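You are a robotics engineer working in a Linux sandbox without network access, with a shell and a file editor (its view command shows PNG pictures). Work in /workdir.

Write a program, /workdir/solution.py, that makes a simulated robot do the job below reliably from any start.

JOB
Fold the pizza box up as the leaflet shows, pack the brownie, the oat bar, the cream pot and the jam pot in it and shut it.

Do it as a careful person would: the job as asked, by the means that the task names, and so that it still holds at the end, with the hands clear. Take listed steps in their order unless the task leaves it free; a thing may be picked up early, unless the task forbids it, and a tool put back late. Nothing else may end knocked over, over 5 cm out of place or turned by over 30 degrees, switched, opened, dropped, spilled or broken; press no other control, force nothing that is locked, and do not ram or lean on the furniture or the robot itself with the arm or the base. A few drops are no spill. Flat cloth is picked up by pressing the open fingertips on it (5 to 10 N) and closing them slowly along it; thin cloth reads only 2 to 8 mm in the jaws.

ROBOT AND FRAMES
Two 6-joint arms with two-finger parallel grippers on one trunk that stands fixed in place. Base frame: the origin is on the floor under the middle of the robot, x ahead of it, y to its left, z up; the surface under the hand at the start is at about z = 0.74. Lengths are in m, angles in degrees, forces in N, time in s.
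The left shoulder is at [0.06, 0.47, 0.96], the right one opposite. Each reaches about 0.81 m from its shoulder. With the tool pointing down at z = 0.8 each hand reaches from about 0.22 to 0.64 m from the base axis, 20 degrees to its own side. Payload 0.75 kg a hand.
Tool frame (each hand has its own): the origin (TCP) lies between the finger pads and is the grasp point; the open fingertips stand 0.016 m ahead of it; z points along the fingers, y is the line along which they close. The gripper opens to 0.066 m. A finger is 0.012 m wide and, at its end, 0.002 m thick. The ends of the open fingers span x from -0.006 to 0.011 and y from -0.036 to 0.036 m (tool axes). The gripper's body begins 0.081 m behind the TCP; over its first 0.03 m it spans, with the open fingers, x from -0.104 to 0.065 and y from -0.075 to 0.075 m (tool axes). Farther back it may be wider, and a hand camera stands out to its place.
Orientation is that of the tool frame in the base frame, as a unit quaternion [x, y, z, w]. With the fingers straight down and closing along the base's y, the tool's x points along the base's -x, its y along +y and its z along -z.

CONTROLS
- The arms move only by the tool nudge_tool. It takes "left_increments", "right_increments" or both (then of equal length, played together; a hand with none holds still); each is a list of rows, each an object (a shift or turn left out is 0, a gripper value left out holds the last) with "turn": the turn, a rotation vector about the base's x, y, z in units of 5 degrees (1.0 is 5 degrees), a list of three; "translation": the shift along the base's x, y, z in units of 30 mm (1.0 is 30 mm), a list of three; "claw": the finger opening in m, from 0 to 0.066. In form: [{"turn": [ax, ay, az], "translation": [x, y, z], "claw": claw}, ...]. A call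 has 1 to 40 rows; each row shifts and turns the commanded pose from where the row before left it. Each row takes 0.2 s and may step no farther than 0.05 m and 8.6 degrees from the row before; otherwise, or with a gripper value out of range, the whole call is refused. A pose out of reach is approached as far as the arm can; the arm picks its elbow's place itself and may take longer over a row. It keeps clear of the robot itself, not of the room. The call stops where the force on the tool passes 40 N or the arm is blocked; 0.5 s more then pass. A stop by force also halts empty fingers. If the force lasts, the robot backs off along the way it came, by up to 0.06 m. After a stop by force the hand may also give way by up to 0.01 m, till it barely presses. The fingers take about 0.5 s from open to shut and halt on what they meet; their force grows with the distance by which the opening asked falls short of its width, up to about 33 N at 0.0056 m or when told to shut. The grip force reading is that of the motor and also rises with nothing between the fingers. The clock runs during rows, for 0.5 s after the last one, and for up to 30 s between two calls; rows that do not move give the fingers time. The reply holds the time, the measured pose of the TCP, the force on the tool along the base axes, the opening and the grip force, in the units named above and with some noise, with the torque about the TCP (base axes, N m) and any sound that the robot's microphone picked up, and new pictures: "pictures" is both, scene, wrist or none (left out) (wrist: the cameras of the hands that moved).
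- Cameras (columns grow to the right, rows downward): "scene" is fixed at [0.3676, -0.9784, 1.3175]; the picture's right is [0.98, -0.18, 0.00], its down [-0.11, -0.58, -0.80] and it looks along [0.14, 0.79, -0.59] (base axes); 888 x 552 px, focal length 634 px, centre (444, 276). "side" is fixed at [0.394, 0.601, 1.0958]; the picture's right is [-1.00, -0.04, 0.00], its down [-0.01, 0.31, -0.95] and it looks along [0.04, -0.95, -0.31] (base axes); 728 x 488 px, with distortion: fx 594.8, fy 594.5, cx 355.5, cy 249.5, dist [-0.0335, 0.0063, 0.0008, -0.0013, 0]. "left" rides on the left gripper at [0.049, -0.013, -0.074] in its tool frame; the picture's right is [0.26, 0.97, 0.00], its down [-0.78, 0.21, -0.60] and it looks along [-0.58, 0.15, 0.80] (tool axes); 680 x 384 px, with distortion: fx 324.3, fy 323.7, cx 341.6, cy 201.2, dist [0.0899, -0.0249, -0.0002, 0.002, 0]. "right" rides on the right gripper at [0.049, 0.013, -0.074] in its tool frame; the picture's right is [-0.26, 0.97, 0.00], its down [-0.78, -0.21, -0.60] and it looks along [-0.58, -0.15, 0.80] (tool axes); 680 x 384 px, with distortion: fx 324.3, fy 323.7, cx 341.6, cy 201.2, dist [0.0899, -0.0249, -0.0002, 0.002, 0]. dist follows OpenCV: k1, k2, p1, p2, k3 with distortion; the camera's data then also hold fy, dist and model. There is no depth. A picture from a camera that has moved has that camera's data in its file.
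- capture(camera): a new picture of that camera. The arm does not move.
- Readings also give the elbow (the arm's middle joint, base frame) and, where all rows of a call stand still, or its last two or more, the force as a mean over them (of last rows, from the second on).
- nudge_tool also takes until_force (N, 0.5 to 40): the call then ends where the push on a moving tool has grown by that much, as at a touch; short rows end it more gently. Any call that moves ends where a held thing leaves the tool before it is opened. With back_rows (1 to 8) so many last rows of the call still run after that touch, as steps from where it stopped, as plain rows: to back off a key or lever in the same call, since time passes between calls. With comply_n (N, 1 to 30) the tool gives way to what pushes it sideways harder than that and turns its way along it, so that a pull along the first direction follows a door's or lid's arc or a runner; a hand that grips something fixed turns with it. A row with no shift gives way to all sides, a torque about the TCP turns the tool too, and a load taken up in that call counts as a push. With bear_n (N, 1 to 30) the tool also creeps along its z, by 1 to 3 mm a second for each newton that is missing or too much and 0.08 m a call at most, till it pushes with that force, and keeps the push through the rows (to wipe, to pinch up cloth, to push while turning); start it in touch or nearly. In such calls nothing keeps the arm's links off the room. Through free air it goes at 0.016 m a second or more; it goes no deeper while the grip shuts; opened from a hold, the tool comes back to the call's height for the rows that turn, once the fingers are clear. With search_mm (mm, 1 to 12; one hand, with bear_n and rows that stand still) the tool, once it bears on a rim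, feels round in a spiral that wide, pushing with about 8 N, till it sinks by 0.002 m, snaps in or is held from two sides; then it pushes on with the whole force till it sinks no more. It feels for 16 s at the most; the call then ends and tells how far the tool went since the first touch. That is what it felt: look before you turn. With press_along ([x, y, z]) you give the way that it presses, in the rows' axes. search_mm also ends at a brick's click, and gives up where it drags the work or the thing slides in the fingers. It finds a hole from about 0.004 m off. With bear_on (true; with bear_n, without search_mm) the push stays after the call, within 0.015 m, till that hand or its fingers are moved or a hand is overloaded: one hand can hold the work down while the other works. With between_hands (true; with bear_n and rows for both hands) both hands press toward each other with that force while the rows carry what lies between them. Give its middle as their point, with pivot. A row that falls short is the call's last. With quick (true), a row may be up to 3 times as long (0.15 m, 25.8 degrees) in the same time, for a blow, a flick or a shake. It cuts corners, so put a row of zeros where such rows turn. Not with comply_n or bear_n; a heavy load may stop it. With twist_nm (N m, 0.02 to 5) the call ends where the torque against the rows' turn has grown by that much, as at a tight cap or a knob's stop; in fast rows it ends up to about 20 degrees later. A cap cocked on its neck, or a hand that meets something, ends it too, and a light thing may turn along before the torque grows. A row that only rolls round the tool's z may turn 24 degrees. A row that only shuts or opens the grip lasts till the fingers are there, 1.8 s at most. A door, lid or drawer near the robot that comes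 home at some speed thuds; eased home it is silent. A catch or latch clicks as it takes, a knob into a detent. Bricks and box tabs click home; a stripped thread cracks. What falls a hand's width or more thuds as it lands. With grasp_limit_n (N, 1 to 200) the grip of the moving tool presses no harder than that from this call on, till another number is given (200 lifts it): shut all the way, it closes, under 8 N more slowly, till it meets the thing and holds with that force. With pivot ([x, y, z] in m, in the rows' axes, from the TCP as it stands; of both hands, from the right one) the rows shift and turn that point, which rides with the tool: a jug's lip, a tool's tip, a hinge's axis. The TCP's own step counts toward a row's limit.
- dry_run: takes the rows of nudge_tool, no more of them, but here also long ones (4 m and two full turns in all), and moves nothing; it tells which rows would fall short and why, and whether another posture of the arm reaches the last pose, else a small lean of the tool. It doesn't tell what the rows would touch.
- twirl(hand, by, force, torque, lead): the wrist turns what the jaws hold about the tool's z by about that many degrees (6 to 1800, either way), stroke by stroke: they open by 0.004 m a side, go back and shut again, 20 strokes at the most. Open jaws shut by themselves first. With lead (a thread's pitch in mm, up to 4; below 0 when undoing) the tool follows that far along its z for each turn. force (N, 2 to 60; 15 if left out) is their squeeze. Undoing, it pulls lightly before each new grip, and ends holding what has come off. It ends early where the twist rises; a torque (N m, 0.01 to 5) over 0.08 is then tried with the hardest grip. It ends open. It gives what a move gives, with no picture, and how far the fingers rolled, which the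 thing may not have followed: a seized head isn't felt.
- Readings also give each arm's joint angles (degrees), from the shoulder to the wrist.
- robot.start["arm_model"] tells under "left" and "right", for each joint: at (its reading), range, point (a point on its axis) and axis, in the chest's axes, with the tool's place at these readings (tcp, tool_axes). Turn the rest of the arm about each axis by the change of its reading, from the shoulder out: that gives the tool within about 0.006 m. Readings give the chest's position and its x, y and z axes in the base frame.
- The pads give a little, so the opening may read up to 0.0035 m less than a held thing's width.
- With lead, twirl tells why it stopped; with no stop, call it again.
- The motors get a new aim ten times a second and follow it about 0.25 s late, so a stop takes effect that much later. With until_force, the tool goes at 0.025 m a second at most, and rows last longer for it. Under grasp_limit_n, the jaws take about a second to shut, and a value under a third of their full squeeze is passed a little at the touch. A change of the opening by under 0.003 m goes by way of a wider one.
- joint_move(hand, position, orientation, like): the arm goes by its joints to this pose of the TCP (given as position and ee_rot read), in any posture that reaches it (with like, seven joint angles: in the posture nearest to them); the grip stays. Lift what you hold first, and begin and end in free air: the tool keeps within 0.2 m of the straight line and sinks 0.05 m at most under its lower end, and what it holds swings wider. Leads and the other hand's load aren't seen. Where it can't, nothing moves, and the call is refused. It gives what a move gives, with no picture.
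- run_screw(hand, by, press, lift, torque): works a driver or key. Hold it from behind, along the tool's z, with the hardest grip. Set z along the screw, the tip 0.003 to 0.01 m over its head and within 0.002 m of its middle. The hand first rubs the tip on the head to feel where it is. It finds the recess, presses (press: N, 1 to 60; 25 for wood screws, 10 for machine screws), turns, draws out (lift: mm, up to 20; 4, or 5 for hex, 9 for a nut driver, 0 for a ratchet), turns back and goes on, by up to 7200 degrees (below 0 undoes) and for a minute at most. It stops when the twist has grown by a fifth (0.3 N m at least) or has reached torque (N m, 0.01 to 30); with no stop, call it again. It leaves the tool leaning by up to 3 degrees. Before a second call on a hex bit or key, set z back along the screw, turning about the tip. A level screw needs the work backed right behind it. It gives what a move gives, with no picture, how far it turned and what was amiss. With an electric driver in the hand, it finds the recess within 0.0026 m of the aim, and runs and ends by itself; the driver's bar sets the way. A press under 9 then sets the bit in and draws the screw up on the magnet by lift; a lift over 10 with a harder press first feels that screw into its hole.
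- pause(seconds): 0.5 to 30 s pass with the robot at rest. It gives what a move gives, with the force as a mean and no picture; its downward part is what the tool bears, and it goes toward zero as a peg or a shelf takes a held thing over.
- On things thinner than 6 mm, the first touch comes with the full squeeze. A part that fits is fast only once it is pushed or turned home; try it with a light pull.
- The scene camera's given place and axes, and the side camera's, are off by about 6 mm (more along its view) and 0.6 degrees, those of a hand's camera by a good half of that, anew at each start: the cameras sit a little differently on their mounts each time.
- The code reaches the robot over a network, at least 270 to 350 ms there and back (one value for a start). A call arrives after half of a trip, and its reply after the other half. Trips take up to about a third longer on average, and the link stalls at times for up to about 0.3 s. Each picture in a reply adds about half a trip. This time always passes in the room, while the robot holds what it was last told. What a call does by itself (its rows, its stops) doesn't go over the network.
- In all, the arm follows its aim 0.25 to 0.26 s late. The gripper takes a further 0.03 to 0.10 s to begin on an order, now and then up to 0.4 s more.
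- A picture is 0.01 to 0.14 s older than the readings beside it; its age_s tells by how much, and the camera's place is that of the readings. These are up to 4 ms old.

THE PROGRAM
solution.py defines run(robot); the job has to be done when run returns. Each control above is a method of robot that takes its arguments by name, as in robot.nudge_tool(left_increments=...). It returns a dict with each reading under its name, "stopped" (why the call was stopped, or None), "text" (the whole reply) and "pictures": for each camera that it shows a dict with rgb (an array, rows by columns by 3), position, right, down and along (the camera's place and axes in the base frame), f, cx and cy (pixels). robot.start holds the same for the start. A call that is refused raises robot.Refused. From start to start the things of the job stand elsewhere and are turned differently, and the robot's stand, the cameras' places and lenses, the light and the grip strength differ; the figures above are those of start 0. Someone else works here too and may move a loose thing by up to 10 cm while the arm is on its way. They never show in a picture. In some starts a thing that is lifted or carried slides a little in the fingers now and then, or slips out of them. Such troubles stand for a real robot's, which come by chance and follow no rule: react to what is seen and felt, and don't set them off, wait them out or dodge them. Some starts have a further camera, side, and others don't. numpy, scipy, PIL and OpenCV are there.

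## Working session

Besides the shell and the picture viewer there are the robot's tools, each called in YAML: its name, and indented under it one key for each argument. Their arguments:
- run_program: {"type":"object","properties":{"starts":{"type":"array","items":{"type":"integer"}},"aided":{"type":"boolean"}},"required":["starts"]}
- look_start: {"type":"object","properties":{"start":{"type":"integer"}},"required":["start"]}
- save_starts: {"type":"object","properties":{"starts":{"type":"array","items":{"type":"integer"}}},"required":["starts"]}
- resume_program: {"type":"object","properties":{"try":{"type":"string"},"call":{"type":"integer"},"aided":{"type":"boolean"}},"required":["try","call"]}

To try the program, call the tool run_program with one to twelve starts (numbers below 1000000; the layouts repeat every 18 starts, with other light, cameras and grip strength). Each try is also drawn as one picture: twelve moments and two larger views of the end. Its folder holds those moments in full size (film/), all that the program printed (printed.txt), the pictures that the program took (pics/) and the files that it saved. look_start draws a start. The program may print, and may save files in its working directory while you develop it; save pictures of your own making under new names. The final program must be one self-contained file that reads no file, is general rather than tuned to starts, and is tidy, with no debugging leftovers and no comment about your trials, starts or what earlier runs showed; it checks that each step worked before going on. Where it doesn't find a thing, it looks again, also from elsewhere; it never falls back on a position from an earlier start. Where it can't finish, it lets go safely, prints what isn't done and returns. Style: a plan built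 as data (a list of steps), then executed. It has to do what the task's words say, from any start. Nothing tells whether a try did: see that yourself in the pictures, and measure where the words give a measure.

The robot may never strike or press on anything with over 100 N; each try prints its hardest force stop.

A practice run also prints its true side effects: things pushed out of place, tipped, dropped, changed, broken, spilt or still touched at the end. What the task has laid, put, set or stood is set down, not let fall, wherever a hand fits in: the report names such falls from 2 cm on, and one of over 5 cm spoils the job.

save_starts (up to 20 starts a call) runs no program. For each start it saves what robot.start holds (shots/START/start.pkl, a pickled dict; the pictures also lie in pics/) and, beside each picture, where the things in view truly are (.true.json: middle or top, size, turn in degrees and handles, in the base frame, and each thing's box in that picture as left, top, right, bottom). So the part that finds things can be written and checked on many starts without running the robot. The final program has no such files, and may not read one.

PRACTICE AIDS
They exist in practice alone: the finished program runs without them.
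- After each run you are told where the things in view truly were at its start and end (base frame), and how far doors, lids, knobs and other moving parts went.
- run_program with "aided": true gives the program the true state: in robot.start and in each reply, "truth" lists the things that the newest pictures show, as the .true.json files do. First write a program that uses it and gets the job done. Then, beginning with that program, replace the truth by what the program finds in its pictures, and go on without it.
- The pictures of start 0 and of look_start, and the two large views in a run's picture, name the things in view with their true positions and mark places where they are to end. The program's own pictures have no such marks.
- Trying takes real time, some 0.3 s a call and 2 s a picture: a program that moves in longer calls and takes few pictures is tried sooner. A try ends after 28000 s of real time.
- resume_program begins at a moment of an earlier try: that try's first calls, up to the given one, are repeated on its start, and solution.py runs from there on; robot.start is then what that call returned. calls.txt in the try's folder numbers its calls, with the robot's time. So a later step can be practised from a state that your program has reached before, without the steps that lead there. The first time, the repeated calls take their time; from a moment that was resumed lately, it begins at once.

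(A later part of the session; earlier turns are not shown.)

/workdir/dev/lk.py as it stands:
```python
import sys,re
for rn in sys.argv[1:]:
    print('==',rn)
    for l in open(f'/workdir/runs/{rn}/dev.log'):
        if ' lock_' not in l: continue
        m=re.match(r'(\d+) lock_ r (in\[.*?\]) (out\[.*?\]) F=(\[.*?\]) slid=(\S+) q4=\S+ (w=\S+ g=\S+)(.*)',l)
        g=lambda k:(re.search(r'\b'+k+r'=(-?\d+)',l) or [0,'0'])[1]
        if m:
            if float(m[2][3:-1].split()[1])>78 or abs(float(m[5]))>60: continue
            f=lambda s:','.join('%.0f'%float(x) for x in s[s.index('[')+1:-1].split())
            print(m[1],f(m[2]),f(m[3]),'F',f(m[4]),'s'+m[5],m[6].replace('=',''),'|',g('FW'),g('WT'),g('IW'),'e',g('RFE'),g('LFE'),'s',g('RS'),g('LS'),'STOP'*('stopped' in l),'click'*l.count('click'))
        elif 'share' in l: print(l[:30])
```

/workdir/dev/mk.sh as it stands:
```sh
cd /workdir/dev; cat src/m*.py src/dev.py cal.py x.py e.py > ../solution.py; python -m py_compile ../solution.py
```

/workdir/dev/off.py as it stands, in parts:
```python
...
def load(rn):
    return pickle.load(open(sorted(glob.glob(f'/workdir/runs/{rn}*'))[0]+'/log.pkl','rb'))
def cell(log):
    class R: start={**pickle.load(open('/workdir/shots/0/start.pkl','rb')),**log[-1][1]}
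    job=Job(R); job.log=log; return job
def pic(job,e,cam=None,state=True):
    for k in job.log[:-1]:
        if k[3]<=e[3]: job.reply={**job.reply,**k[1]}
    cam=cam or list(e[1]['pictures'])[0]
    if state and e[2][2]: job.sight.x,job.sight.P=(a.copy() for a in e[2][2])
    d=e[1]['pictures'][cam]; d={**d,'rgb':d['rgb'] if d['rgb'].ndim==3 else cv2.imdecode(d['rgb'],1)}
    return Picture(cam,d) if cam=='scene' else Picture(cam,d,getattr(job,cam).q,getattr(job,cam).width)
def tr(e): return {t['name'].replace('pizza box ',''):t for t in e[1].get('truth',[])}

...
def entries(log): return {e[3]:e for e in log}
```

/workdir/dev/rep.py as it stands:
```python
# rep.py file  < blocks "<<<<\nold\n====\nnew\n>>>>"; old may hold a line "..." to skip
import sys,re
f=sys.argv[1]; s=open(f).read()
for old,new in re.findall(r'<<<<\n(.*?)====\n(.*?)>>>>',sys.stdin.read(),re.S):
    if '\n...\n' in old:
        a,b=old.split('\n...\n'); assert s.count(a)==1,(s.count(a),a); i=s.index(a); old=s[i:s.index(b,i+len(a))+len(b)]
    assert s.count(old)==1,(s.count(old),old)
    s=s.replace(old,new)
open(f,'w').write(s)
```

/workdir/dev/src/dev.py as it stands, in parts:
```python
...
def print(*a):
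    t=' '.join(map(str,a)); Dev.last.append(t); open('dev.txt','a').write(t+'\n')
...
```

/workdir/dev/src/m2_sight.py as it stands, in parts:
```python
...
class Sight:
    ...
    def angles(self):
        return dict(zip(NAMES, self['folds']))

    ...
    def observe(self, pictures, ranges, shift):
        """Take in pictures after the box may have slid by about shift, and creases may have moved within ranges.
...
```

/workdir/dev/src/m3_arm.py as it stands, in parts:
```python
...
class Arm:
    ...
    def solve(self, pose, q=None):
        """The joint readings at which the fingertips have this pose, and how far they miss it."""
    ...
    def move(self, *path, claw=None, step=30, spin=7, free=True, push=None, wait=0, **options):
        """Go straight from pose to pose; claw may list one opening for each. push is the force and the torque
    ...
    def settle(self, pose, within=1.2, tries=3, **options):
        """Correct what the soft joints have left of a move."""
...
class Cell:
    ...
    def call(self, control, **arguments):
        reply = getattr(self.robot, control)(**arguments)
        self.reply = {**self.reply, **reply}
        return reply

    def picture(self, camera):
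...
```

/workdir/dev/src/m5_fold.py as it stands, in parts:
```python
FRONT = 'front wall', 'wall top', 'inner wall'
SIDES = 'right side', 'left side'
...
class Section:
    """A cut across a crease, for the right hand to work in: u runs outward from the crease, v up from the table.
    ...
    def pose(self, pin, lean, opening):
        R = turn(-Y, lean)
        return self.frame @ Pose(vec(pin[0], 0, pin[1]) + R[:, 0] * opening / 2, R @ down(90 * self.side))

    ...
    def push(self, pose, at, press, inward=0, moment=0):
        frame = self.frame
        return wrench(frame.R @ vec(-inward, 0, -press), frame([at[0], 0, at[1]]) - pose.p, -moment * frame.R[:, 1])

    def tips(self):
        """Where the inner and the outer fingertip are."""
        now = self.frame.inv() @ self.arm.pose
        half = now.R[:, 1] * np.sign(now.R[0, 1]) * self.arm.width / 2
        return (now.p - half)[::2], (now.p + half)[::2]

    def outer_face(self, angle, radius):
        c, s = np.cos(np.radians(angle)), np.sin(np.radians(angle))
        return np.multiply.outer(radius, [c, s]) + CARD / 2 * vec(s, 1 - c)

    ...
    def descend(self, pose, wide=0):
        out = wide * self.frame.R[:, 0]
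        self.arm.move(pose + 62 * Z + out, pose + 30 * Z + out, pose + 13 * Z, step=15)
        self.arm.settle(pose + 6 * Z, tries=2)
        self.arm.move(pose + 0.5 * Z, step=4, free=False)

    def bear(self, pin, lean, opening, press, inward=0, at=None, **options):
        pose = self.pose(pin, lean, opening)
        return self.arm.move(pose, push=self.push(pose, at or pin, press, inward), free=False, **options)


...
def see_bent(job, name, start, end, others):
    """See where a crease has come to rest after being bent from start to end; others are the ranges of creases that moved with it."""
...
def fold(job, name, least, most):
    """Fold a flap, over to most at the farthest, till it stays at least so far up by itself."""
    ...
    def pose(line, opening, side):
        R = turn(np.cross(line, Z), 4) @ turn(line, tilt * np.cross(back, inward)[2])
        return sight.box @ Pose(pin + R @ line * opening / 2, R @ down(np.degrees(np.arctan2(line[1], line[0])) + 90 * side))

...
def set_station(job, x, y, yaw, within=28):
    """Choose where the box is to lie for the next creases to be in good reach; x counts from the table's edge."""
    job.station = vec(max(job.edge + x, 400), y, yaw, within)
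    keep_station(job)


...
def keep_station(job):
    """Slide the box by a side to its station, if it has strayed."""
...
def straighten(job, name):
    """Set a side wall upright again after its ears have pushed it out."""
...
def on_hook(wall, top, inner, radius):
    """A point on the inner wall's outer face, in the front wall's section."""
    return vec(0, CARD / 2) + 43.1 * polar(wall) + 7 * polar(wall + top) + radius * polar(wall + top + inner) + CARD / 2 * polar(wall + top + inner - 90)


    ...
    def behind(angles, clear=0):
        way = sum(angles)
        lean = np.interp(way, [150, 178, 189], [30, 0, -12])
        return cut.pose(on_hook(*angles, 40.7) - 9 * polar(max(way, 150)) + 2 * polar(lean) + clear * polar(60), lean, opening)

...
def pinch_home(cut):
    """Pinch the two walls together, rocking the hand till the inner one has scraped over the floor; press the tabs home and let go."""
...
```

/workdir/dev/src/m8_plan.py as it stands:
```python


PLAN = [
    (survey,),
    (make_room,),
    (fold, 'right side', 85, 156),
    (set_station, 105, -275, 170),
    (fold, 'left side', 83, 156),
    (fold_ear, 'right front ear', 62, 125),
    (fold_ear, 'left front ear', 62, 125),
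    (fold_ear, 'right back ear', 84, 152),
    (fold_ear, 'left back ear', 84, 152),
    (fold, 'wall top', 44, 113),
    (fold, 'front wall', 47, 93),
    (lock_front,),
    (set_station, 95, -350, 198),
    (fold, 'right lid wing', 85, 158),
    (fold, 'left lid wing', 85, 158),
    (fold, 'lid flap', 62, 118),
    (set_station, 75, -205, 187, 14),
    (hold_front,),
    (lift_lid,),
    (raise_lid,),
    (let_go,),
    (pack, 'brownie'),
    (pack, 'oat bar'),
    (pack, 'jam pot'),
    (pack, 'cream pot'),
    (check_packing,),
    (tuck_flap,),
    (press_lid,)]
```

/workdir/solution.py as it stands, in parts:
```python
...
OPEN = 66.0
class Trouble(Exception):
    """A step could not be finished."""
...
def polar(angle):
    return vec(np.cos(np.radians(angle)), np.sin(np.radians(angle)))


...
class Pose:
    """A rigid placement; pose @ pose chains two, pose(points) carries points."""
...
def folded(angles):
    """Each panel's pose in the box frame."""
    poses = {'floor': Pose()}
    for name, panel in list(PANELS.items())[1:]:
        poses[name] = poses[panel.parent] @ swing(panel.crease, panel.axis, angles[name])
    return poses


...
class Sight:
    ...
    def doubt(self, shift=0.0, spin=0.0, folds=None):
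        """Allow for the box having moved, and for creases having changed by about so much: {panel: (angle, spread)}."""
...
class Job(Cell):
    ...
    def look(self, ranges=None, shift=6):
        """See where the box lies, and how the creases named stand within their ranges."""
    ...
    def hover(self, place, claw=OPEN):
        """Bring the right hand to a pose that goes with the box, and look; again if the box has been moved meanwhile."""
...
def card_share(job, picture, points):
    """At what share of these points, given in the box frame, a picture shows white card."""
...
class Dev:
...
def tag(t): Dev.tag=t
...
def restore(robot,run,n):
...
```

```bash
cd /workdir/dev; grep 'see 4[0-9][0-9] ' ../runs/091_start21/dev.log | cut -c1-150; python3 lk.py 091_start21 | awk '$1>=439 && $1<=500'; for s in 24 32 27; do python3 lk.py 091_start$s | tail -24 | head -12; echo; done
```

```text
  see 404 fold FW  FW=31/30 RS=82/82 LS=78/78 box=[ 397. -284.  169.] e=[-0.9 -8. ] t=838
  see 416 fold FW  FW=47/46 RS=82/82 LS=77/77 box=[ 396. -286.  169.] e=[-0.6 -7.7] t=862
  see 426 lock_  RS=87/87 box=[ 400. -286.  169.] e=[-0.1 -7.6] t=883
  see 436 lock_  LS=85/85 LFE=75/81 box=[ 402. -286.  169.] e=[ 0.3 -7.8] t=903
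  see 439 lock_  LFE=75/81 box=[ 402. -286.  169.] e=[ 0.1 -8. ] t=911
  see 463 lock_  FW=90/49 WT=81/53 IW=99/41 RS=86/87 LS=85/85 LFE=88/83 box=[ 397. -319.  169.] e=[-0.5 -8.1] t=957
  see 466 lock_  FW=47/49 WT=74/53 IW=19/41 box=[ 398. -321.  169.] e=[-0.5 -9.5] t=957
  see 469 lock_  WT=74/53 IW=20/41 box=[ 398. -320.  169.] e=[-0.1 -9. ] t=968
  see 477 lock_  WT=74/53 IW=20/41 RS=85/86 box=[ 401. -275.  169.] e=[ 0.4 -7.7] t=984
  see 480 lock_  WT=74/53 IW=20/41 box=[ 401. -275.  169.] e=[ 0.4 -7.6] t=989
  see 487 lock_  WT=73/53 IW=21/41 LS=84/85 box=[ 403. -272.  169.] e=[ 0.7 -7.1] t=1004
  see 490 lock_  WT=73/53 IW=21/41 box=[ 402. -273.  169.] e=[ 0.3 -8. ] t=1012
442 27,78 77,107 F -4,4,2 s8 w58.0 g0 | 44 66 2 e 84 81 s 87 85  
443 24,77 75,106 F 0,0,0 s8 w58.0 g0 | 44 66 2 e 84 81 s 87 85  
444 8,66 58,95 F 6,-6,-2 s8 w57.6 g0 | 42 84 3 e 83 80 s 87 84  
445 -10,61 41,87 F 6,-5,-2 s6 w57.6 g0 | 53 93 4 e 84 82 s 86 83  
446 -18,61 36,79 F -6,5,1 s5 w57.6 g0 | 60 91 4 e 85 83 s 85 82  
447 -29,53 29,59 F -6,8,6 s4 w58.0 g0 | 67 95 6 e 91 94 s 87 86  
448 -33,46 24,39 F -6,6,8 s4 w58.0 g1 | 73 97 9 e 97 100 s 90 90  
449 -34,46 23,34 F -4,7,12 s4 w58.0 g0 | 73 95 12 e 98 100 s 90 90  
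450 -35,42 7,33 F 11,-5,9 s5 w43.6 g0 | 77 89 23 e 101 104 s 92 92  
451 -37,39 3,33 F 13,-6,16 s4 w40.8 g5 | 80 76 39 e 89 104 s 88 92  
452 -38,39 3,33 F 11,-5,17 s4 w40.8 g5 | 81 76 39 e 89 104 s 88 92  
453 -38,38 2,32 F 5,-2,22 s4 w40.8 g4 | 82 76 40 e 89 104 s 88 92  
454 -38,37 2,32 F 6,-1,23 s4 w40.4 g4 | 82 75 41 e 89 104 s 88 92  
455 -38,36 1,31 F 10,-5,25 s4 w40.0 g3 | 83 72 44 e 89 104 s 88 92  
456 -49,7 -12,2 F 4,-3,6 s-5 w37.6 g6 | 81 66 62 e 89 89 s 89 89  
457 -44,4 -8,3 F 4,-2,3 s-2 w36.8 g7 | 81 68 59 e 89 89 s 89 89  
458 -40,4 -1,8 F 1,-1,14 s2 w39.2 g6 | 86 68 55 e 89 89 s 88 87  
459 -40,4 -3,8 F 5,-1,4 s2 w36.4 g26 | 90 45 78 e 90 90 s 88 87  
460 -45,4 2,10 F 4,-2,3 s-4 w47.6 g1 | 74 53 41 e 88 88 s 88 86  
461 -35,73 31,72 F -7,6,-0 s-25 w66.0 g0 | 49 53 41 e 84 83 s 87 85  
470 -12,29 18,27 F -2,-2,3 s2 w30.0 g0 | 49 53 41 e 84 83 s 87 85  
471 -13,28 17,26 F 2,2,3 s2 w30.0 g0 | 49 53 41 e 84 83 s 87 85  
472 1,27 3,27 F 1,-0,4 s0 w2.0 g27 | 49 53 41 e 84 82 s 87 85  
473 7,27 9,27 F 4,5,2 s7 w2.0 g27 | 48 53 41 e 84 82 s 86 85  
474 -6,28 24,26 F 3,5,2 s7 w30.0 g0 | 48 53 41 e 84 82 s 86 85  
481 -13,29 17,26 F 2,2,2 s-2 w30.0 g0 | 48 53 41 e 84 82 s 86 85  
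482 1,27 3,27 F -0,-1,6 s-2 w2.0 g27 | 48 53 41 e 83 82 s 86 84  
483 -2,27 1,27 F 8,2,-2 s-1 w2.4 g27 | 48 53 41 e 83 88 s 86 92  
484 -14,28 16,28 F -7,-4,2 s-1 w30.0 g0 | 48 53 41 e 83 82 s 86 85  
491 10,71 60,101 F 2,-3,3 s8 w58.0 g0 | 48 53 41 e 83 82 s 86 85  
492 6,65 56,94 F 2,-2,4 s8 w58.0 g0 | 48 53 41 e 83 82 s 86 85  
493 6,65 56,94 F -6,6,1 s8 w58.0 g0 | 48 53 41 e 83 82 s 86 85  
494 8,66 58,95 F -4,6,1 s8 w58.0 g0 | 48 53 41 e 83 82 s 86 85  
495 4,62 54,91 F 1,-2,2 s8 w58.0 g0 | 48 55 41 e 83 82 s 86 85  
496 -14,55 41,73 F -6,6,2 s5 w58.0 g0 | 51 70 42 e 84 82 s 86 84  
497 -18,55 37,72 F 6,-5,-3 s5 w57.6 g0 | 54 70 42 e 84 86 s 86 84  
498 -30,54 28,60 F -7,5,0 s4 w58.0 g0 | 49 66 41 e 83 82 s 86 84  
499 -34,44 24,36 F -7,6,2 s2 w58.0 g0 | 46 66 41 e 82 81 s 86 84  
500 -36,42 20,30 F -7,7,3 s-4 w58.0 g0 | 42 66 41 e 82 80 s 86 84  
478 -8,32 21,25 F 3,0,2 s-4 w30.0 g0 | 52 59 1 e 84 77 s 86 77  
479 5,28 7,27 F 0,1,8 s-4 w2.0 g31 | 52 59 1 e 84 77 s 86 77  
480 -2,28 1,28 F 10,5,3 s-3 w2.2 g31 | 52 59 1 e 84 88 s 86 92  
481 -14,28 16,27 F -9,-4,2 s-3 w30.0 g0 | 52 59 1 e 84 84 s 86 86  
490 22,78 72,107 F -4,7,1 s0 w58.0 g0 | 52 59 1 e 84 84 s 86 86  
491 6,66 56,95 F 5,-7,-2 s0 w57.7 g0 | 48 80 2 e 84 83 s 86 86  
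492 -10,60 40,88 F 6,-7,-3 s0 w57.7 g0 | 60 87 3 e 85 85 s 85 85  
493 -18,62 37,80 F -5,5,1 s-2 w57.7 g0 | 66 83 3 e 86 86 s 85 84  
494 -28,54 30,59 F -6,6,4 s-2 w58.0 g0 | 73 88 5 e 90 92 s 85 85  
495 -36,45 21,37 F -6,4,4 s-2 w58.0 g0 | 82 92 6 e 101 102 s 89 89  
496 -38,43 19,30 F -8,4,5 s-2 w58.0 g0 | 85 93 6 e 104 105 s 90 90  
497 -35,40 8,30 F 10,-8,3 s1 w43.7 g0 | 83 95 11 e 99 96 s 91 91  

430 -13,25 17,25 F -6,-5,-4 s1 w30.0 g0 | 56 56 1 e 86 77 s 88 71  
437 -3,32 26,23 F 2,1,2 s-1 w30.0 g0 | 56 56 1 e 86 77 s 88 71  
438 10,27 12,27 F 2,1,11 s1 w2.0 g33 | 56 56 1 e 86 77 s 87 70  
439 -2,29 0,30 F 10,7,2 s-0 w2.2 g32 | 55 56 1 e 86 89 s 87 92  
440 -14,27 16,26 F -8,-4,1 s1 w30.0 g0 | 55 56 1 e 86 85 s 87 86  
449 21,77 71,106 F -6,6,2 s5 w58.0 g0 | 55 56 1 e 86 85 s 87 86  
450 23,76 73,105 F 3,-6,0 s5 w58.0 g0 | 55 56 1 e 86 85 s 87 86  
451 6,66 56,95 F 6,-6,-2 s5 w57.8 g0 | 55 77 2 e 85 84 s 87 86  
452 -12,61 39,87 F 4,-4,-4 s4 w57.8 g0 | 68 82 2 e 87 86 s 87 85  
453 -19,61 36,80 F -6,7,1 s3 w57.8 g0 | 72 81 3 e 87 87 s 86 85  
454 -28,53 30,59 F -5,6,2 s3 w57.8 g0 | 78 86 4 e 89 93 s 86 86  
455 -35,44 22,36 F -6,7,2 s3 w58.0 g0 | 87 92 6 e 98 101 s 90 90  

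395 -14,25 16,25 F -6,-6,-4 s-3 w30.0 g0 | 52 57 1 e 85 78 s 87 78  
402 -7,32 22,26 F 2,3,3 s0 w30.0 g0 | 52 57 1 e 85 78 s 87 78  
403 6,28 8,27 F 4,3,9 s1 w2.0 g27 | 52 57 1 e 85 77 s 87 76  
404 -1,28 1,28 F 9,6,2 s1 w2.2 g27 | 52 57 1 e 85 88 s 87 92  
405 -15,27 15,27 F -8,-5,1 s0 w30.0 g0 | 52 57 1 e 85 84 s 87 86  
414 19,76 69,105 F -5,6,2 s0 w58.0 g0 | 51 60 1 e 85 84 s 87 86  
415 21,77 71,106 F -1,1,-1 s0 w58.0 g0 | 51 60 1 e 85 84 s 87 86  
416 6,66 56,96 F 6,-7,-2 s0 w58.0 g0 | 49 81 2 e 84 84 s 87 86  
417 -10,61 41,87 F 5,-6,-2 s-0 w57.8 g0 | 62 87 3 e 86 85 s 86 85  
418 -19,60 36,78 F -6,6,1 s-1 w57.8 g0 | 68 86 3 e 87 86 s 86 85  
419 -28,53 30,59 F -7,5,3 s-1 w58.0 g0 | 76 88 5 e 91 94 s 86 86  
420 -36,45 21,37 F -8,5,4 s-2 w58.0 g0 | 86 92 6 e 102 104 s 89 90  
```

```bash
cd /workdir/dev; python3 - <<'E'
from off import *
for s in (19,20,22,24,25,27,30,31,32,33,21):
    log=load(f'091_start{s}')
    for e in log[:-1]:
        ks={k:v for k,v in e[1].items() if 'sound' in k or 'hear' in k}
        if 'click' in e[1]['text'] or ks and any(ks.values()): print(s,e[3],e[0],ks,[l for l in e[1]['text'].split('\n') if 'click' in l or 'sound' in l])
E
```

```text
19 431 lock_ {'heard': 'click, click'} ['heard: click, click']
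20 520 set_s {'heard': 'click, click'} ['heard: click, click']
22 468 lock_ {'heard': 'click, click'} ['heard: click, click']
24 507 lock_ {'heard': 'click, click'} ['heard: click, click']
25 429 lock_ {'heard': 'click, click'} ['heard: click, click']
27 431 lock_ {'heard': 'click, click'} ['heard: click, click']
30 429 lock_ {'heard': 'click, click'} ['heard: click, click']
32 466 lock_ {'heard': 'click, click'} ['heard: click, click']
33 396 lock_ {'heard': 'click, click'} ['heard: click, click']
```

```bash
cd /workdir/dev; cat > t35.py <<'E'
# FW looks: with and without rescanning the wall top
from off import *
from multiprocessing import Pool
def one(rn):
    log=load(rn); E=entries(log); job=cell(log); S=job.sight; res=[]
    for n in sorted(E):
        e=E[n]
        if n<9 or e[0]!='fold FW' or e[2][0]!='capture' or e[2][1]['camera']!='right' or not any(E[m][2][0]=='pause' for m in range(n-5,n-1)) or E[n-2][2][0]=='capture': continue
        th={k:v['now'] for m in (n-1,n) for k,v in tr(E[m]).items() if 'now' in v}; out=[]
        for extra in ({},{'wall top':(0,72)},{'wall top':(44,70)}):
            p2=pic(job,E[n]); p1=pic(job,E[n-1]); rest=S.angles['front wall']
            ok=S.observe([p1,p2],{'front wall':(-2,rest+17),**{s:(70,90) for s in SIDES},**extra},10)
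            out.append('%d %3.0f %3.0f'%(ok,S.angles['front wall']-th['front wall'],S.angles['wall top']-th['wall top']))
        res.append(f"{rn[-2:]} {n} FW {th['front wall']:.0f} WT {th['wall top']:.0f} | "+' | '.join(out))
    return res
if __name__=='__main__':
    with Pool(2) as P: print('\n'.join(sum(P.map(one,sys.argv[1:],1),[])))
E
export OMP_NUM_THREADS=1 OPENBLAS_NUM_THREADS=1; timeout 570 python3 t35.py 091_start{19,20,21,22,24,25,26,27,30,31,32,33}
```

```text
19 373 FW 26 WT 65 | 1   0  -1 | 1   2  -3 | 1   2  -3
20 425 FW 21 WT 63 | 1   0  -1 | 1   1  -2 | 1   1  -2
20 466 FW 53 WT 55 | 1  -2   7 | 1   0  -1 | 1   0  -1
21 374 FW 8 WT 65 | 1   0  -1 | 1   1  -2 | 1   1  -2
21 404 FW 30 WT 66 | 1   1  -1 | 1   1  -1 | 1   1  -1
21 416 FW 46 WT 66 | 1   1  -1 | 1   2  -4 | 1   2  -4
22 349 FW 20 WT 65 | 1   0  -1 | 1  -0  -1 | 1  -0  -1
22 379 FW 8 WT 65 | 0  44  -0 | 0  44  -0 | 0  44  -0
22 408 FW 30 WT 65 | 1   1  -1 | 1   1  -1 | 1   1  -1
22 422 FW 50 WT 61 | 1  -3   4 | 1   1  -2 | 1   1  -2
24 388 FW 20 WT 64 | 1  -0  -1 | 1   1  -2 | 1   1  -2
24 418 FW 8 WT 64 | 0  44  -0 | 0  44  -0 | 0  44  -0
24 450 FW 30 WT 64 | 1   1  -1 | 1   1  -1 | 1   1  -1
24 464 FW 54 WT 59 | 1  -4   5 | 1  -0  -1 | 1  -0  -1
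25 356 FW 21 WT 66 | 1   0  -1 | 1   1  -2 | 1   1  -2
25 386 FW 51 WT 61 | 1  -3   4 | 1   1  -1 | 1   1  -1
26 332 FW 0 WT 13 | 1 -10  34 | 1  -1   4 | 1  -7  59
26 346 FW 0 WT 12 | 1 -10  35 | 1  -2   7 | 1  -9  30
26 374 FW 0 WT 11 | 1 -11  36 | 1  -1   4 | 1  -7  62
26 387 FW 0 WT 11 | 1 -11  36 | 1  -1   4 | 1  -4  62
26 417 FW 0 WT 11 | 1 -11  36 | 1  -0   3 | 1  -7  62
26 430 FW 0 WT 10 | 1 -11  36 | 1   0   1 | 1   1  58
26 460 FW 0 WT 10 | 1 -11  36 | 1  -0   3 | 1  -8  62
26 473 FW 0 WT 10 | 1 -11  36 | 1  -1   5 | 1  -1  61
26 487 FW 0 WT 10 | 1 -11  36 | 1  -1   3 | 1  -0  60
27 347 FW 24 WT 66 | 1   0  -1 | 1  -0  -0 | 1  -0  -0
27 362 FW 48 WT 62 | 1  -3   3 | 1   1  -3 | 1   1  -3
27 388 FW 54 WT 57 | 1  -4   7 | 1   0  -1 | 1   0  -1
30 342 FW 20 WT 67 | 1   0  -1 | 1   2  -3 | 1   2  -3
30 357 FW 45 WT 66 | 1   0  -1 | 1   2  -4 | 1   2  -4
30 385 FW 54 WT 58 | 1  -4   7 | 1  -0  -1 | 1  -0  -1
31 374 FW 20 WT 65 | 1   0   1 | 1   2  -1 | 1   2  -1
31 411 FW 47 WT 59 | 1  -3   6 | 1   1  -0 | 1   1  -0
31 424 FW 53 WT 57 | 1  -5   8 | 1   0   1 | 1   0   1
32 373 FW 23 WT 66 | 1  -0  -0 | 1  -0   0 | 1  -0   0
32 411 FW 51 WT 58 | 1  -6   7 | 1  -7 -10 | 1  -7 -10
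32 423 FW 57 WT 56 | 1  -8   9 | 1  -1   0 | 1  -1   0
33 336 FW 25 WT 68 | 1   1  -1 | 1   0  -0 | 1   0  -0
33 350 FW 53 WT 61 | 1  -4   5 | 1   0  -1 | 1   0  -1
```

```bash
cd /workdir/dev; python3 rep.py src/m3_arm.py <<'E'
<<<<
        self.robot, self.reply = robot, robot.start
====
        self.robot, self.reply, self.clicks = robot, robot.start, 0
>>>>
<<<<
        self.reply = {**self.reply, **reply}
====
        self.reply = {**self.reply, **reply}
        self.clicks += str(reply.get('heard')).count('click')
>>>>
E
python3 rep.py src/m5_fold.py <<'E'
<<<<
        self.arm.move(pose + 62 * Z + out, pose + 30 * Z + out, pose + 13 * Z, step=15)
====
        self.arm.move(pose + (62 + 1.6 * wide) * Z + out, pose + 30 * Z + out, pose + 13 * Z, step=15)
>>>>
<<<<
        cut.descend(cut.pose(pin, level, OPEN), 9 if start < 12 and cut.name == 'front wall' else 0)
====
        cut.descend(cut.pose(pin, level, OPEN), 9 if start < 30 and cut.name == 'front wall' else 0)
>>>>
<<<<
        job.call('pause', seconds=8 if end > 100 else 2)
====
        job.call('pause', seconds=8 if end > 90 else 2)
>>>>
<<<<
    for _ in range(9):
        if sight.angles[name] >= least:
            return
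        keep_station(job)
====
    for attempt in range(10):
        if sight.angles[name] >= least - 2 * max(0, attempt - 4):
            return
        if name == 'front wall' and sight.angles[name] < 12:
            fold(job, 'wall top', 50, 113)
        keep_station(job)
>>>>
<<<<
        see_bent(job, name, start, end, {side: (70, 90) for side in SIDES if name == 'front wall'})
====
        see_bent(job, name, start, end, {'wall top': (0, 72), **dict.fromkeys(SIDES, (70, 90))} if name == 'front wall' else {})
>>>>
<<<<
            arm.move(behind(angles), step=4, wait=1)
...
    arm.move(cut.pose((-37, 41), -12, 51), cut.pose((-38, 40), -12, 44), claw=[51, 44], step=3, wait=1)
====
            arm.move(behind(angles), step=4, wait=1)
    arm.move(cut.pose((-37, 41), -12, 51), cut.pose((-38, 40), -12, 44), claw=[51, 44], step=3, wait=1)


def roll_hook(cut):
    """Take walls that have sprung back into a hook between the fingertips, and turn them upright."""
    job, arm = cut.job, cut.arm
    wall, top, inner = [job.sight.angles[name] for name in FRONT]
    heel = cut.outer_face(wall, 35)
    span = heel - on_hook(wall, top, inner, 40.7)
    lean = max(-40, np.degrees(np.arctan2(span[1], span[0])) + 9)
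    width = span @ polar(lean)

    def grip(angle):
        return cut.pose(cut.outer_face(angle, 35) - width * polar(lean + angle - wall), lean + angle - wall, width)

    job.hover(lambda: grip(wall) @ Pose(-55 * Z))
    arm.move(grip(wall) @ Pose(-55 * Z), grip(wall) @ Pose(-20 * Z), grip(wall), step=10)
    arm.settle(grip(wall))
    arm.move(arm.goal, claw=0, wait=5, free=False, grasp_limit_n=7)
    arm.move(*map(grip, np.linspace(wall, 93, 10)[1:]), push=cut.push(grip(93), (-20, 40), 4), free=False, wait=2)


def roll_down(cut):
    """With the outer finger behind the front wall, lead the inner wall down past the ears in a light pinch."""
    press = 5
>>>>
<<<<
    """Pinch the two walls together, rocking the hand till the inner one has scraped over the floor; press the tabs home and let go."""
====
    """Pinch the two walls together, rocking the hand till the inner one has scraped over the floor."""
>>>>
<<<<
    if arm.width < 16:
...
    arm.move(arm.goal + 60 * Z, cut.pose((-25, 85), 0, OPEN), claw=[arm.claw, OPEN], step=12)
====


def seat_tabs(cut):
    """Ease the pinch, so that the tabs can sink into their slots; stroke the two walls downward till both have clicked."""
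    job, arm = cut.job, cut.arm
    for stroke in range(4):
        middle = np.mean(cut.tips(), 0)[0]
        cut.bear((middle - 4.5, 6), 0, 9, 14, grasp_limit_n=6, step=3, wait=6)
        arm.move(cut.pose((middle - 9, 7), 0, 18), claw=18, push=np.zeros(6), free=False, wait=4)
        if job.clicks >= 2 or stroke == 3:
            return
        arm.move(cut.pose((middle - 9, 27), 0, 18), step=6)
        arm.move(arm.goal, claw=0, free=False, wait=5, grasp_limit_n=12 + 6 * stroke)
        cut.bear((middle - 4.5, 14), 0, 9, 16 + 5 * stroke, step=3, wait=2)
>>>>
<<<<
    sight = job.sight
    for _ in range(4):
        for side in SIDES:
...
    raise Trouble('the tabs do not stay in their slots')
====
    sight, arm = job.sight, job.right
    for _ in range(4):
        for side in SIDES:
            straighten(job, side)
        cut, job.clicks = Section(job, 'front wall'), 0
        (roll_hook if sight.angles['wall top'] + sight.angles['inner wall'] > 80 else roll_over)(cut)
        roll_down(cut)
        pinch_home(cut)
        if arm.width < 16:
            seat_tabs(cut)
        else:
            arm.move(arm.goal, claw=arm.width + 11, wait=3, free=False)
        arm.move(arm.goal + 60 * Z, cut.pose((-25, 85), 0, OPEN), claw=[arm.claw, OPEN], step=12, grasp_limit_n=200)
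        sight.doubt(folds={'front wall': (89.5, 0.5), 'wall top': (81, 1), 'inner wall': (99, 1), 'right front ear': (88, 2), 'left front ear': (88, 2)})
        job.look(dict.fromkeys(SIDES, (80, 94)), 12)
        leaning = folded({**sight.angles, 'front wall': 55})['front wall'](np.mgrid[-70:71:7, -133:-120:3, 0:1].reshape(3, -1).T)
        if card_share(job, job.picture('right'), leaning) < 0.4:
            return
        sight.doubt(folds={'front wall': (50, 1), 'wall top': (55, 1), 'inner wall': (12, 1), 'right front ear': (84, 2), 'left front ear': (84, 2)})
        job.look({'front wall': (5, 75), 'wall top': (10, 75), 'inner wall': (-2, 70)}, 6)
        fold(job, 'front wall', 42, 93)
        keep_station(job)
    raise Trouble('the tabs do not stay in their slots')
>>>>
E
sed -i "s/(fold, 'wall top', 44, 113)/(fold, 'wall top', 55, 113)/; s/(fold, 'front wall', 47, 93)/(fold, 'front wall', 52, 93)/" src/m8_plan.py
sed -i 's/and abs(slid)//' lk.py
cat > e.py <<'E'


def main(robot):
    job=restore(robot,'091_start21',466); job.clicks=0
    tag('lock_'); Dev.loud=3
    sight,arm=job.sight,job.right
    keep_station(job)
    cut=Section(job,'front wall')
    roll_hook(cut); roll_down(cut); pinch_home(cut)
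    if arm.width<16: seat_tabs(cut)
    arm.move(arm.goal + 60 * Z, cut.pose((-25, 85), 0, OPEN), claw=[arm.claw, OPEN], step=12, grasp_limit_n=200)
    print('clicks',job.clicks)
E
sh mk.sh; python3 -c "import ast;ast.parse(open('../solution.py').read())"; sed -n '/^def roll_over/,/^def lock_front/p' src/m5_fold.py; head -5 ../runs/091_start21/calls.txt; sed -n '464,468p' ../runs/091_start21/calls.txt | cut -c1-150
```

```text
def roll_over(cut):
    """Bring the inner wall over the ears with the inner finger, till the outer one can come down behind the front wall."""
    job, arm, opening = cut.job, cut.arm, 58
    start = wall, top, inner = [job.sight.angles[name] for name in FRONT]

    def behind(angles, clear=0):
        way = sum(angles)
        lean = np.interp(way, [150, 178, 189], [30, 0, -12])
        return cut.pose(on_hook(*angles, 40.7) - 9 * polar(max(way, 150)) + 2 * polar(lean) + clear * polar(60), lean, opening)

    job.hover(lambda: behind(start, 30), claw=opening)
    arm.move(behind(start, 30), behind(start, 8), step=12, claw=opening)
    arm.settle(behind(start, 4))
    for angles in [(wall + 1, top + 12, 9), (62, top + 16, 10), (70, 80, 11), (80, 80, 13), (88, 82, 15), (91, 82, 16)]:
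        if sum(angles) > sum(start):
            arm.move(behind(angles), step=4, wait=1)
    arm.move(cut.pose((-37, 41), -12, 51), cut.pose((-38, 40), -12, 44), claw=[51, 44], step=3, wait=1)


def roll_hook(cut):
    """Take walls that have sprung back into a hook between the fingertips, and turn them upright."""
    job, arm = cut.job, cut.arm
    wall, top, inner = [job.sight.angles[name] for name in FRONT]
    heel = cut.outer_face(wall, 35)
    span = heel - on_hook(wall, top, inner, 40.7)
    lean = max(-40, np.degrees(np.arctan2(span[1], span[0])) + 9)
    width = span @ polar(lean)

    def grip(angle):
        return cut.pose(cut.outer_face(angle, 35) - width * polar(lean + angle - wall), lean + angle - wall, width)

    job.hover(lambda: grip(wall) @ Pose(-55 * Z))
    arm.move(grip(wall) @ Pose(-55 * Z), grip(wall) @ Pose(-20 * Z), grip(wall), step=10)
    arm.settle(grip(wall))
    arm.move(arm.goal, claw=0, wait=5, free=False, grasp_limit_n=7)
    arm.move(*map(grip, np.linspace(wall, 93, 10)[1:]), push=cut.push(grip(93), (-20, 40), 4), free=False, wait=2)


def roll_down(cut):
    """With the outer finger behind the front wall, lead the inner wall down past the ears in a light pinch."""
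    press = 5
    for height, lean, opening in [(34, -9, 39), (26, -5, 34), (17, 0, 28), (5, 7, 26)]:
        for _ in range(5):
            cut.bear((2 - opening, height), lean, opening, press, claw=0, grasp_limit_n=6, step=3, wait=1)
            high = cut.tips()[0][1] - height
            press = np.clip(press + 0.7 * high, 0, 26)
            if high < 3:
                break


def pinch_home(cut):
    """Pinch the two walls together, rocking the hand till the inner one has scraped over the floor."""
    arm = cut.arm
    for lean, press, outward in [(7, -2, 0), (7, -2, 0), (18, -2, 0), (6, -2, 0), (18, -2, 0), (6, -2, 0), (-14, 10, 0), (-14, 22, 12), (-14, 22, 18), (7, -2, 0)]:
        pin = 2 - arm.width, max(6, -np.sin(np.radians(lean)) * arm.width)
        cut.bear(pin, lean, arm.width - 1, press, -outward, (2, 0) if lean < 0 else pin, claw=0, grasp_limit_n=200, spin=3, wait=4)
        if arm.width < 13 or arm.width > 31 and lean < 10:
            break


def seat_tabs(cut):
    """Ease the pinch, so that the tabs can sink into their slots; stroke the two walls downward till both have clicked."""
    job, arm = cut.job, cut.arm
    for stroke in range(4):
        middle = np.mean(cut.tips(), 0)[0]
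        cut.bear((middle - 4.5, 6), 0, 9, 14, grasp_limit_n=6, step=3, wait=6)
        arm.move(cut.pose((middle - 9, 7), 0, 18), claw=18, push=np.zeros(6), free=False, wait=4)
        if job.clicks >= 2 or stroke == 3:
            return
        arm.move(cut.pose((middle - 9, 27), 0, 18), step=6)
        arm.move(arm.goal, claw=0, free=False, wait=5, grasp_limit_n=12 + 6 * stroke)
        cut.bear((middle - 4.5, 14), 0, 9, 16 + 5 * stroke, step=3, wait=2)


def lock_front(job):
1 2.8 s nudge_tool
2 5.5 s nudge_tool
3 5.8 s capture
4 10.5 s nudge_tool
5 11.0 s capture
464 960.4 s capture
465 961.1 s capture
466 961.9 s capture
467 968.2 s nudge_tool
468 968.8 s capture
```

resume_program:
  try: "091_start21"
  call: 466
  aided: true

```text
start 21: the program ran to its end; ended at 987 s after 13 calls; force stops 0; side effects: none; picture: runs/092_start21/film.png
truly, at the start (base frame, m): pizza box middle [0.446, -0.155, 0.741], turned -164.0 degrees; brownie middle [0.643, 0.189, 0.757], turned -143.0 degrees; pizza box inside top [0.447, -0.156, 0.743], turned -164.0 degrees; oat bar middle [0.564, 0.14, 0.755], turned -60.0 degrees; cream pot middle [0.582, 0.281, 0.755], turned -147.0 degrees; jam pot middle [0.507, 0.231, 0.755], turned -147.0 degrees; pizza box right front ear middle [0.31, -0.074, 0.741], turned to -0.0 degrees (shut 90.0, open 0.0); pizza box right side middle [0.342, -0.185, 0.741], turned to 0.0 degrees (shut 90.0, open 0.0); pizza box front wall middle [0.415, -0.046, 0.741], turned to -0.0 degrees (shut 90.0, open 0.0); pizza box wall top middle [0.408, -0.022, 0.741], turned to 0.0 degrees (shut 90.0, open 0.0); pizza box inner wall middle [0.401, 0.001, 0.741], turned to 0.0 degrees (shut 90.0, open 0.0); pizza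 box right back ear middle [0.374, -0.293, 0.741], turned to 0.0 degrees (shut 90.0, open 0.0); pizza box back wall middle [0.478, -0.264, 0.741], turned to -0.0 degrees (shut 90.0, open 0.0); pizza box left front ear middle [0.518, -0.014, 0.741], turned to -0.0 degrees (shut 90.0, open 0.0); pizza box left side middle [0.55, -0.125, 0.741], turned to 0.0 degrees (shut 90.0, open 0.0); pizza box left back ear middle [0.581, -0.233, 0.741], turned to 0.0 degrees (shut 90.0, open 0.0)
truly, at the end (base frame, m): pizza box middle [0.401, -0.269, 0.742], turned 170.0 degrees; brownie middle [0.643, 0.189, 0.757], turned -143.0 degrees; pizza box inside top [0.401, -0.27, 0.743], turned 170.0 degrees; oat bar middle [0.564, 0.14, 0.755], turned -60.0 degrees; cream pot middle [0.582, 0.281, 0.755], turned -147.0 degrees; jam pot middle [0.507, 0.231, 0.755], turned -147.0 degrees; pizza box right side middle [0.315, -0.253, 0.763], turned to 86.2 degrees (shut 90.0, open 0.0); pizza box right front ear middle [0.357, -0.168, 0.765], turned to 83.5 degrees (shut 90.0, open 0.0); pizza box right back ear middle [0.323, -0.346, 0.764], turned to 86.6 degrees (shut 90.0, open 0.0); pizza box inner wall middle [0.419, -0.168, 0.793], turned to 40.9 degrees (shut 90.0, open 0.0); pizza box wall top middle [0.422, -0.151, 0.777], turned to 53.2 degrees (shut 90.0, open 0.0); pizza box front wall middle [0.419, -0.164, 0.758], turned to 48.5 degrees (shut 90.0, open 0.0); pizza box back wall middle [0.382, -0.38, 0.742], turned to -0.0 degrees (shut 90.0, open 0.0); pizza box left front ear middle [0.478, -0.189, 0.765], turned to 82.3 degrees (shut 90.0, open 0.0); pizza box left side middle [0.488, -0.284, 0.763], turned to 84.8 degrees (shut 90.0, open 0.0); pizza box left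 back ear middle [0.449, -0.367, 0.765], turned to 89.0 degrees (shut 90.0, open 0.0)
truly, parts that move: pizza box right front ear turns from 90 (shut) to 0 (open) degrees: -0 at the start, -27.9 to 138.8 on the way, 83.5 at the end; pizza box right side turns from 90 (shut) to 0 (open) degrees: 0 at the start, 0 to 146.4 on the way, 86.2 at the end; pizza box front wall turns from 90 (shut) to 0 (open) degrees: -0 at the start, -0.4 to 89.5 on the way, 48.5 at the end; pizza box wall top turns from 90 (shut) to 0 (open) degrees: 0 at the start, 0 to 111.4 on the way, 53.2 at the end; pizza box inner wall turns from 90 (shut) to 0 (open) degrees: 0 at the start, -1.4 to 77.9 on the way, 40.9 at the end; pizza box right back ear turns from 90 (shut) to 0 (open) degrees: 0 at the start, -27.9 to 147.6 on the way, 86.6 at the end; pizza box back wall turns from 90 (shut) to 0 (open) degrees: -0 at the start, -1 to 0.4 on the way, -0 at the end; pizza box left front ear turns from 90 (shut) to 0 (open) degrees: -0 at the start, -19.3 to 128.8 on the way, 82.3 at the end
TROUBLE 478 lock_ the right hand cannot reach [ 426. -145.  823.]
END FW=48 IW=41 LBE=89 LFE=82 LS=85 RBE=87 RFE=84 RS=86 WT=53 box=[ 401. -269.  742.] 170.0 tilt=0
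```

```bash
cd /workdir/dev; cat > t36.py <<'E'
from off import *
log=load('091_start21'); job=cell(log); E=entries(log); pic(job,E[465]); S=job.sight
for st in [(400,-275,170),(400,-350,198),(430,-350,198),(400,-330,190),(430,-330,190),(440,-275,170)]:
    S.x[S.index['box'][[0,1,3]]]=st; cut=Section(job,'front wall'); out=[]
    for pin,lean,w in [((-10,58),-40,46),((20,100),-40,66),((-44,37),8,46),((21,77),30,58),((-38,42),-12,58),((-30,3),18,26),((-20,8),-14,26),((-4,3),42,40)]:
        q,m=job.right.solve(cut.pose(pin,lean,w)); out.append(f'{m:.0f}:{q[2]:.0f},{q[3]:.0f},{q[4]:.0f},{q[5]:.0f}')
    print(st,cut.side,*out)
print(job.right.chain.range)
E
python3 t36.py
```

```text
(400, -275, 170) 1 0:46,-17,105,62 109:1,-23,126,51 0:102,12,43,41 0:103,42,36,17 0:84,-5,66,58 0:108,31,31,21 0:82,-6,65,60 0:115,88,34,-38
(400, -350, 198) 1 0:97,-31,73,56 0:91,-28,81,54 0:115,15,42,2 0:115,43,50,-18 0:110,-12,49,34 0:117,33,38,-19 0:110,-15,46,39 0:116,61,52,-48
(430, -350, 198) 1 0:92,-32,74,52 0:86,-29,82,51 0:109,14,45,1 0:108,42,53,-17 0:104,-12,51,31 0:110,31,42,-17 0:104,-15,48,35 0:109,57,55,-44
(400, -330, 190) 1 0:85,-26,81,57 0:77,-24,90,55 0:112,15,42,13 0:112,45,46,-9 0:103,-10,54,41 0:115,34,36,-9 0:102,-12,51,44 0:116,68,47,-45
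(430, -330, 190) 1 0:79,-27,83,53 0:70,-26,92,52 0:105,14,45,12 0:105,43,49,-8 0:97,-10,56,38 0:108,32,40,-7 0:96,-12,54,41 0:109,64,50,-40
(440, -275, 170) 1 41:22,-21,116,54 65:1,-22,126,51 0:93,11,48,39 0:94,39,41,18 0:73,-5,71,55 0:99,28,36,22 0:71,-7,70,56 0:106,79,36,-29
[[-175.  175.]
 [-104.   70.]
 [   2.  178.]
 [-175.  175.]
 [-105.  126.]
 [-175.  175.]]
```

```bash
cd /workdir/dev; python3 rep.py src/m5_fold.py <<'E'
<<<<
        fold(job, 'front wall', 42, 93)
        keep_station(job)
====
        set_station(job, 95, -335, 195)
        fold(job, 'front wall', 42, 93)
>>>>
E
sed -i 's/    keep_station(job)/    set_station(job,95,-335,195)/' e.py; sh mk.sh
```

```text
(no output)
```

resume_program:
  try: "091_start21"
  call: 466
  aided: true

```text
start 21: the program ran to its end; ended at 1059 s after 41 calls; force stops 0; side effects: none; picture: runs/093_start21/film.png
truly, at the start (base frame, m): pizza box middle [0.446, -0.155, 0.741], turned -164.0 degrees; brownie middle [0.643, 0.189, 0.757], turned -143.0 degrees; pizza box inside top [0.447, -0.156, 0.743], turned -164.0 degrees; oat bar middle [0.564, 0.14, 0.755], turned -60.0 degrees; cream pot middle [0.582, 0.281, 0.755], turned -147.0 degrees; jam pot middle [0.507, 0.231, 0.755], turned -147.0 degrees; pizza box right front ear middle [0.31, -0.074, 0.741], turned to -0.0 degrees (shut 90.0, open 0.0); pizza box right side middle [0.342, -0.185, 0.741], turned to 0.0 degrees (shut 90.0, open 0.0); pizza box front wall middle [0.415, -0.046, 0.741], turned to -0.0 degrees (shut 90.0, open 0.0); pizza box wall top middle [0.408, -0.022, 0.741], turned to 0.0 degrees (shut 90.0, open 0.0); pizza box inner wall middle [0.401, 0.001, 0.741], turned to 0.0 degrees (shut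 90.0, open 0.0); pizza box right back ear middle [0.374, -0.293, 0.741], turned to 0.0 degrees (shut 90.0, open 0.0); pizza box back wall middle [0.478, -0.264, 0.741], turned to -0.0 degrees (shut 90.0, open 0.0); pizza box left front ear middle [0.518, -0.014, 0.741], turned to -0.0 degrees (shut 90.0, open 0.0); pizza box left side middle [0.55, -0.125, 0.741], turned to 0.0 degrees (shut 90.0, open 0.0); pizza box left back ear middle [0.581, -0.233, 0.741], turned to 0.0 degrees (shut 90.0, open 0.0)
truly, at the end (base frame, m): pizza box middle [0.414, -0.359, 0.742], turned -166.0 degrees; brownie middle [0.643, 0.189, 0.757], turned -143.0 degrees; pizza box inside top [0.414, -0.361, 0.743], turned -166.0 degrees; oat bar middle [0.564, 0.14, 0.755], turned -60.0 degrees; cream pot middle [0.582, 0.281, 0.755], turned -147.0 degrees; jam pot middle [0.507, 0.231, 0.755], turned -147.0 degrees; pizza box inner wall middle [0.385, -0.242, 0.802], turned to 29.9 degrees (shut 90.0, open 0.0); pizza box wall top middle [0.384, -0.242, 0.777], turned to 16.5 degrees (shut 90.0, open 0.0); pizza box front wall middle [0.388, -0.256, 0.758], turned to 49.5 degrees (shut 90.0, open 0.0); pizza box left front ear middle [0.454, -0.252, 0.768], turned to 77.9 degrees (shut 90.0, open 0.0); pizza box right front ear middle [0.331, -0.285, 0.766], turned to 81.8 degrees (shut 90.0, open 0.0); pizza box left side middle [0.502, -0.337, 0.763], turned to 79.1 degrees (shut 90.0, open 0.0); pizza box right side middle [0.327, -0.381, 0.763], turned to 82.8 degrees (shut 90.0, open 0.0); blue tea towel middle [0.4, 0.494, 0.767], its own corners [[0.459, 0.574, 0.75], [0.409, 0.527, 0.745], [0.318, 0.412, 0.746], [0.435, 0.505, 0.773]], 19% lying open; pizza box left back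 ear middle [0.5, -0.429, 0.767], turned to 88.4 degrees (shut 90.0, open 0.0); pizza box right back ear middle [0.373, -0.462, 0.766], turned to 86.2 degrees (shut 90.0, open 0.0)
truly, parts that move: pizza box right front ear turns from 90 (shut) to 0 (open) degrees: -0 at the start, -0 to 106.9 on the way, 81.8 at the end; pizza box right side turns from 90 (shut) to 0 (open) degrees: 0 at the start, 0 to 89.5 on the way, 82.8 at the end; pizza box front wall turns from 90 (shut) to 0 (open) degrees: -0 at the start, -0 to 89 on the way, 49.5 at the end; pizza box wall top turns from 90 (shut) to 0 (open) degrees: 0 at the start, -4.2 to 66.9 on the way, 16.5 at the end; pizza box inner wall turns from 90 (shut) to 0 (open) degrees: 0 at the start, 0 to 52.5 on the way, 29.9 at the end; pizza box right back ear turns from 90 (shut) to 0 (open) degrees: 0 at the start, 0 to 86.6 on the way, 86.2 at the end; pizza box back wall turns from 90 (shut) to 0 (open) degrees: -0 at the start, -0.5 to 3.3 on the way, 0.2 at the end; pizza box left front ear turns from 90 (shut) to 0 (open) degrees: -0 at the start, -0 to 113 on the way, 77.9 at the end
clicks 0
END FW=50 IW=30 LBE=88 LFE=78 LS=79 RBE=86 RFE=82 RS=83 WT=16 box=[ 414. -359.  742.] -166.0 tilt=0
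```

```bash
cd /workdir/dev; python3 lk.py 093_start21 | tail -32; tail -3 ../runs/093_start21/dev.log
```

```text
== 093_start21
470 -12,29 18,27 F -1,-3,2 s2 w30.0 g0 | 49 53 41 e 84 83 s 87 85  
471 -13,27 17,26 F 2,2,2 s2 w30.0 g0 | 49 53 41 e 84 83 s 87 85  
472 0,26 2,26 F 2,2,2 s1 w2.0 g27 | 49 53 41 e 84 82 s 86 85  
473 -14,29 -12,29 F -5,-3,-3 s-5 w2.0 g27 | 48 53 41 e 83 82 s 86 85  
474 -26,30 1,28 F -4,-4,-4 s-5 w30.0 g0 | 48 53 41 e 83 82 s 86 85  
481 -20,63 31,20 F 2,-2,2 s10 w66.0 g0 | 48 53 41 e 83 82 s 86 85  
482 -13,54 22,25 F 2,-2,1 s7 w45.6 g6 | 46 53 43 e 83 81 s 86 84  
483 -46,28 -2,33 F 3,-8,-3 s-7 w44.0 g7 | 76 63 50 e 107 113 s 90 90  
484 -40,33 4,26 F -3,7,2 s-9 w44.0 g6 | 58 64 52 e 86 86 s 87 87  
485 -36,24 5,21 F 1,-4,6 s-9 w42.0 g6 | 56 65 51 e 86 86 s 87 87  
486 -30,16 9,17 F 2,1,4 s-11 w38.8 g7 | 50 67 49 e 85 84 s 87 86  
487 -26,7 3,9 F -1,3,2 s-21 w28.4 g6 | 46 62 40 e 84 81 s 87 84 STOP 
488 -14,16 -10,16 F 1,-5,3 s-6 w3.6 g10 | 89 9 15 e 89 89 s 85 82  
489 -16,4 -12,4 F -2,-1,10 s-8 w4.4 g5 | 82 8 19 e 88 88 s 85 82  
490 -20,4 -2,4 F -1,2,0 s-12 w18.4 g1 | 62 28 30 e 85 84 s 85 82  
491 -20,24 -2,24 F -1,2,-4 s-12 w17.6 g1 | 58 28 30 e 84 82 s 85 82  
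492 -11,27 -9,27 F 2,-2,0 s-3 w2.4 g12 | 82 1 17 e 88 88 s 84 81  
493 -17,10 -14,10 F 2,-3,16 s-10 w3.2 g12 | 84 3 20 e 88 88 s 84 81  
494 -18,4 -14,4 F 3,-2,8 s-10 w4.0 g6 | 83 4 22 e 88 88 s 84 81  
495 -26,4 -8,4 F -1,1,-3 s-19 w18.0 g0 | 63 21 30 e 85 83 s 84 81  
496 -26,26 -8,26 F -0,2,-5 s-19 w18.0 g0 | 58 22 30 e 84 82 s 84 81  
497 -19,28 -17,28 F 1,0,0 s-11 w2.4 g16 | 81 -2 18 e 88 88 s 84 80  
498 -19,8 -16,8 F -2,1,11 s-11 w2.4 g17 | 86 -2 19 e 89 89 s 84 80  
499 -19,5 -16,5 F 3,0,11 s-11 w3.6 g6 | 82 2 23 e 88 88 s 84 80  
500 -28,4 -10,4 F 0,2,-3 s-20 w18.0 g0 | 63 19 30 e 85 83 s 84 80  
501 -27,27 -9,27 F -2,2,-5 s-19 w18.0 g0 | 58 19 30 e 84 81 s 84 80  
502 -18,30 -16,30 F -0,-1,-0 s-11 w2.0 g27 | 87 -4 17 e 89 89 s 83 79  
503 -18,25 -16,25 F -0,-4,36 s-11 w2.4 g27 | 87 -4 19 e 89 89 s 83 79  
504 -22,4 -18,4 F -2,2,10 s-14 w4.0 g6 | 82 2 24 e 88 88 s 83 79  
505 -27,5 -9,5 F -1,4,-4 s-19 w18.0 g1 | 64 16 30 e 84 83 s 83 79  
506 lock_ r in[-23.8  86.4] out[42.2 86.8] F=[-1.  1. -4.] slid=-25 q4=3,53 w=66.0 g=0   FW=50 IW=30 LBE=88 LFE=78 LS=79 RBE=86 RFE=82 RS=83 WT=16 box=[ 414. -359.  742.] -166.0 tilt=0
clicks 0
END FW=50 IW=30 LBE=88 LFE=78 LS=79 RBE=86 RFE=82 RS=83 WT=16 box=[ 414. -359.  742.] -166.0 tilt=0
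```

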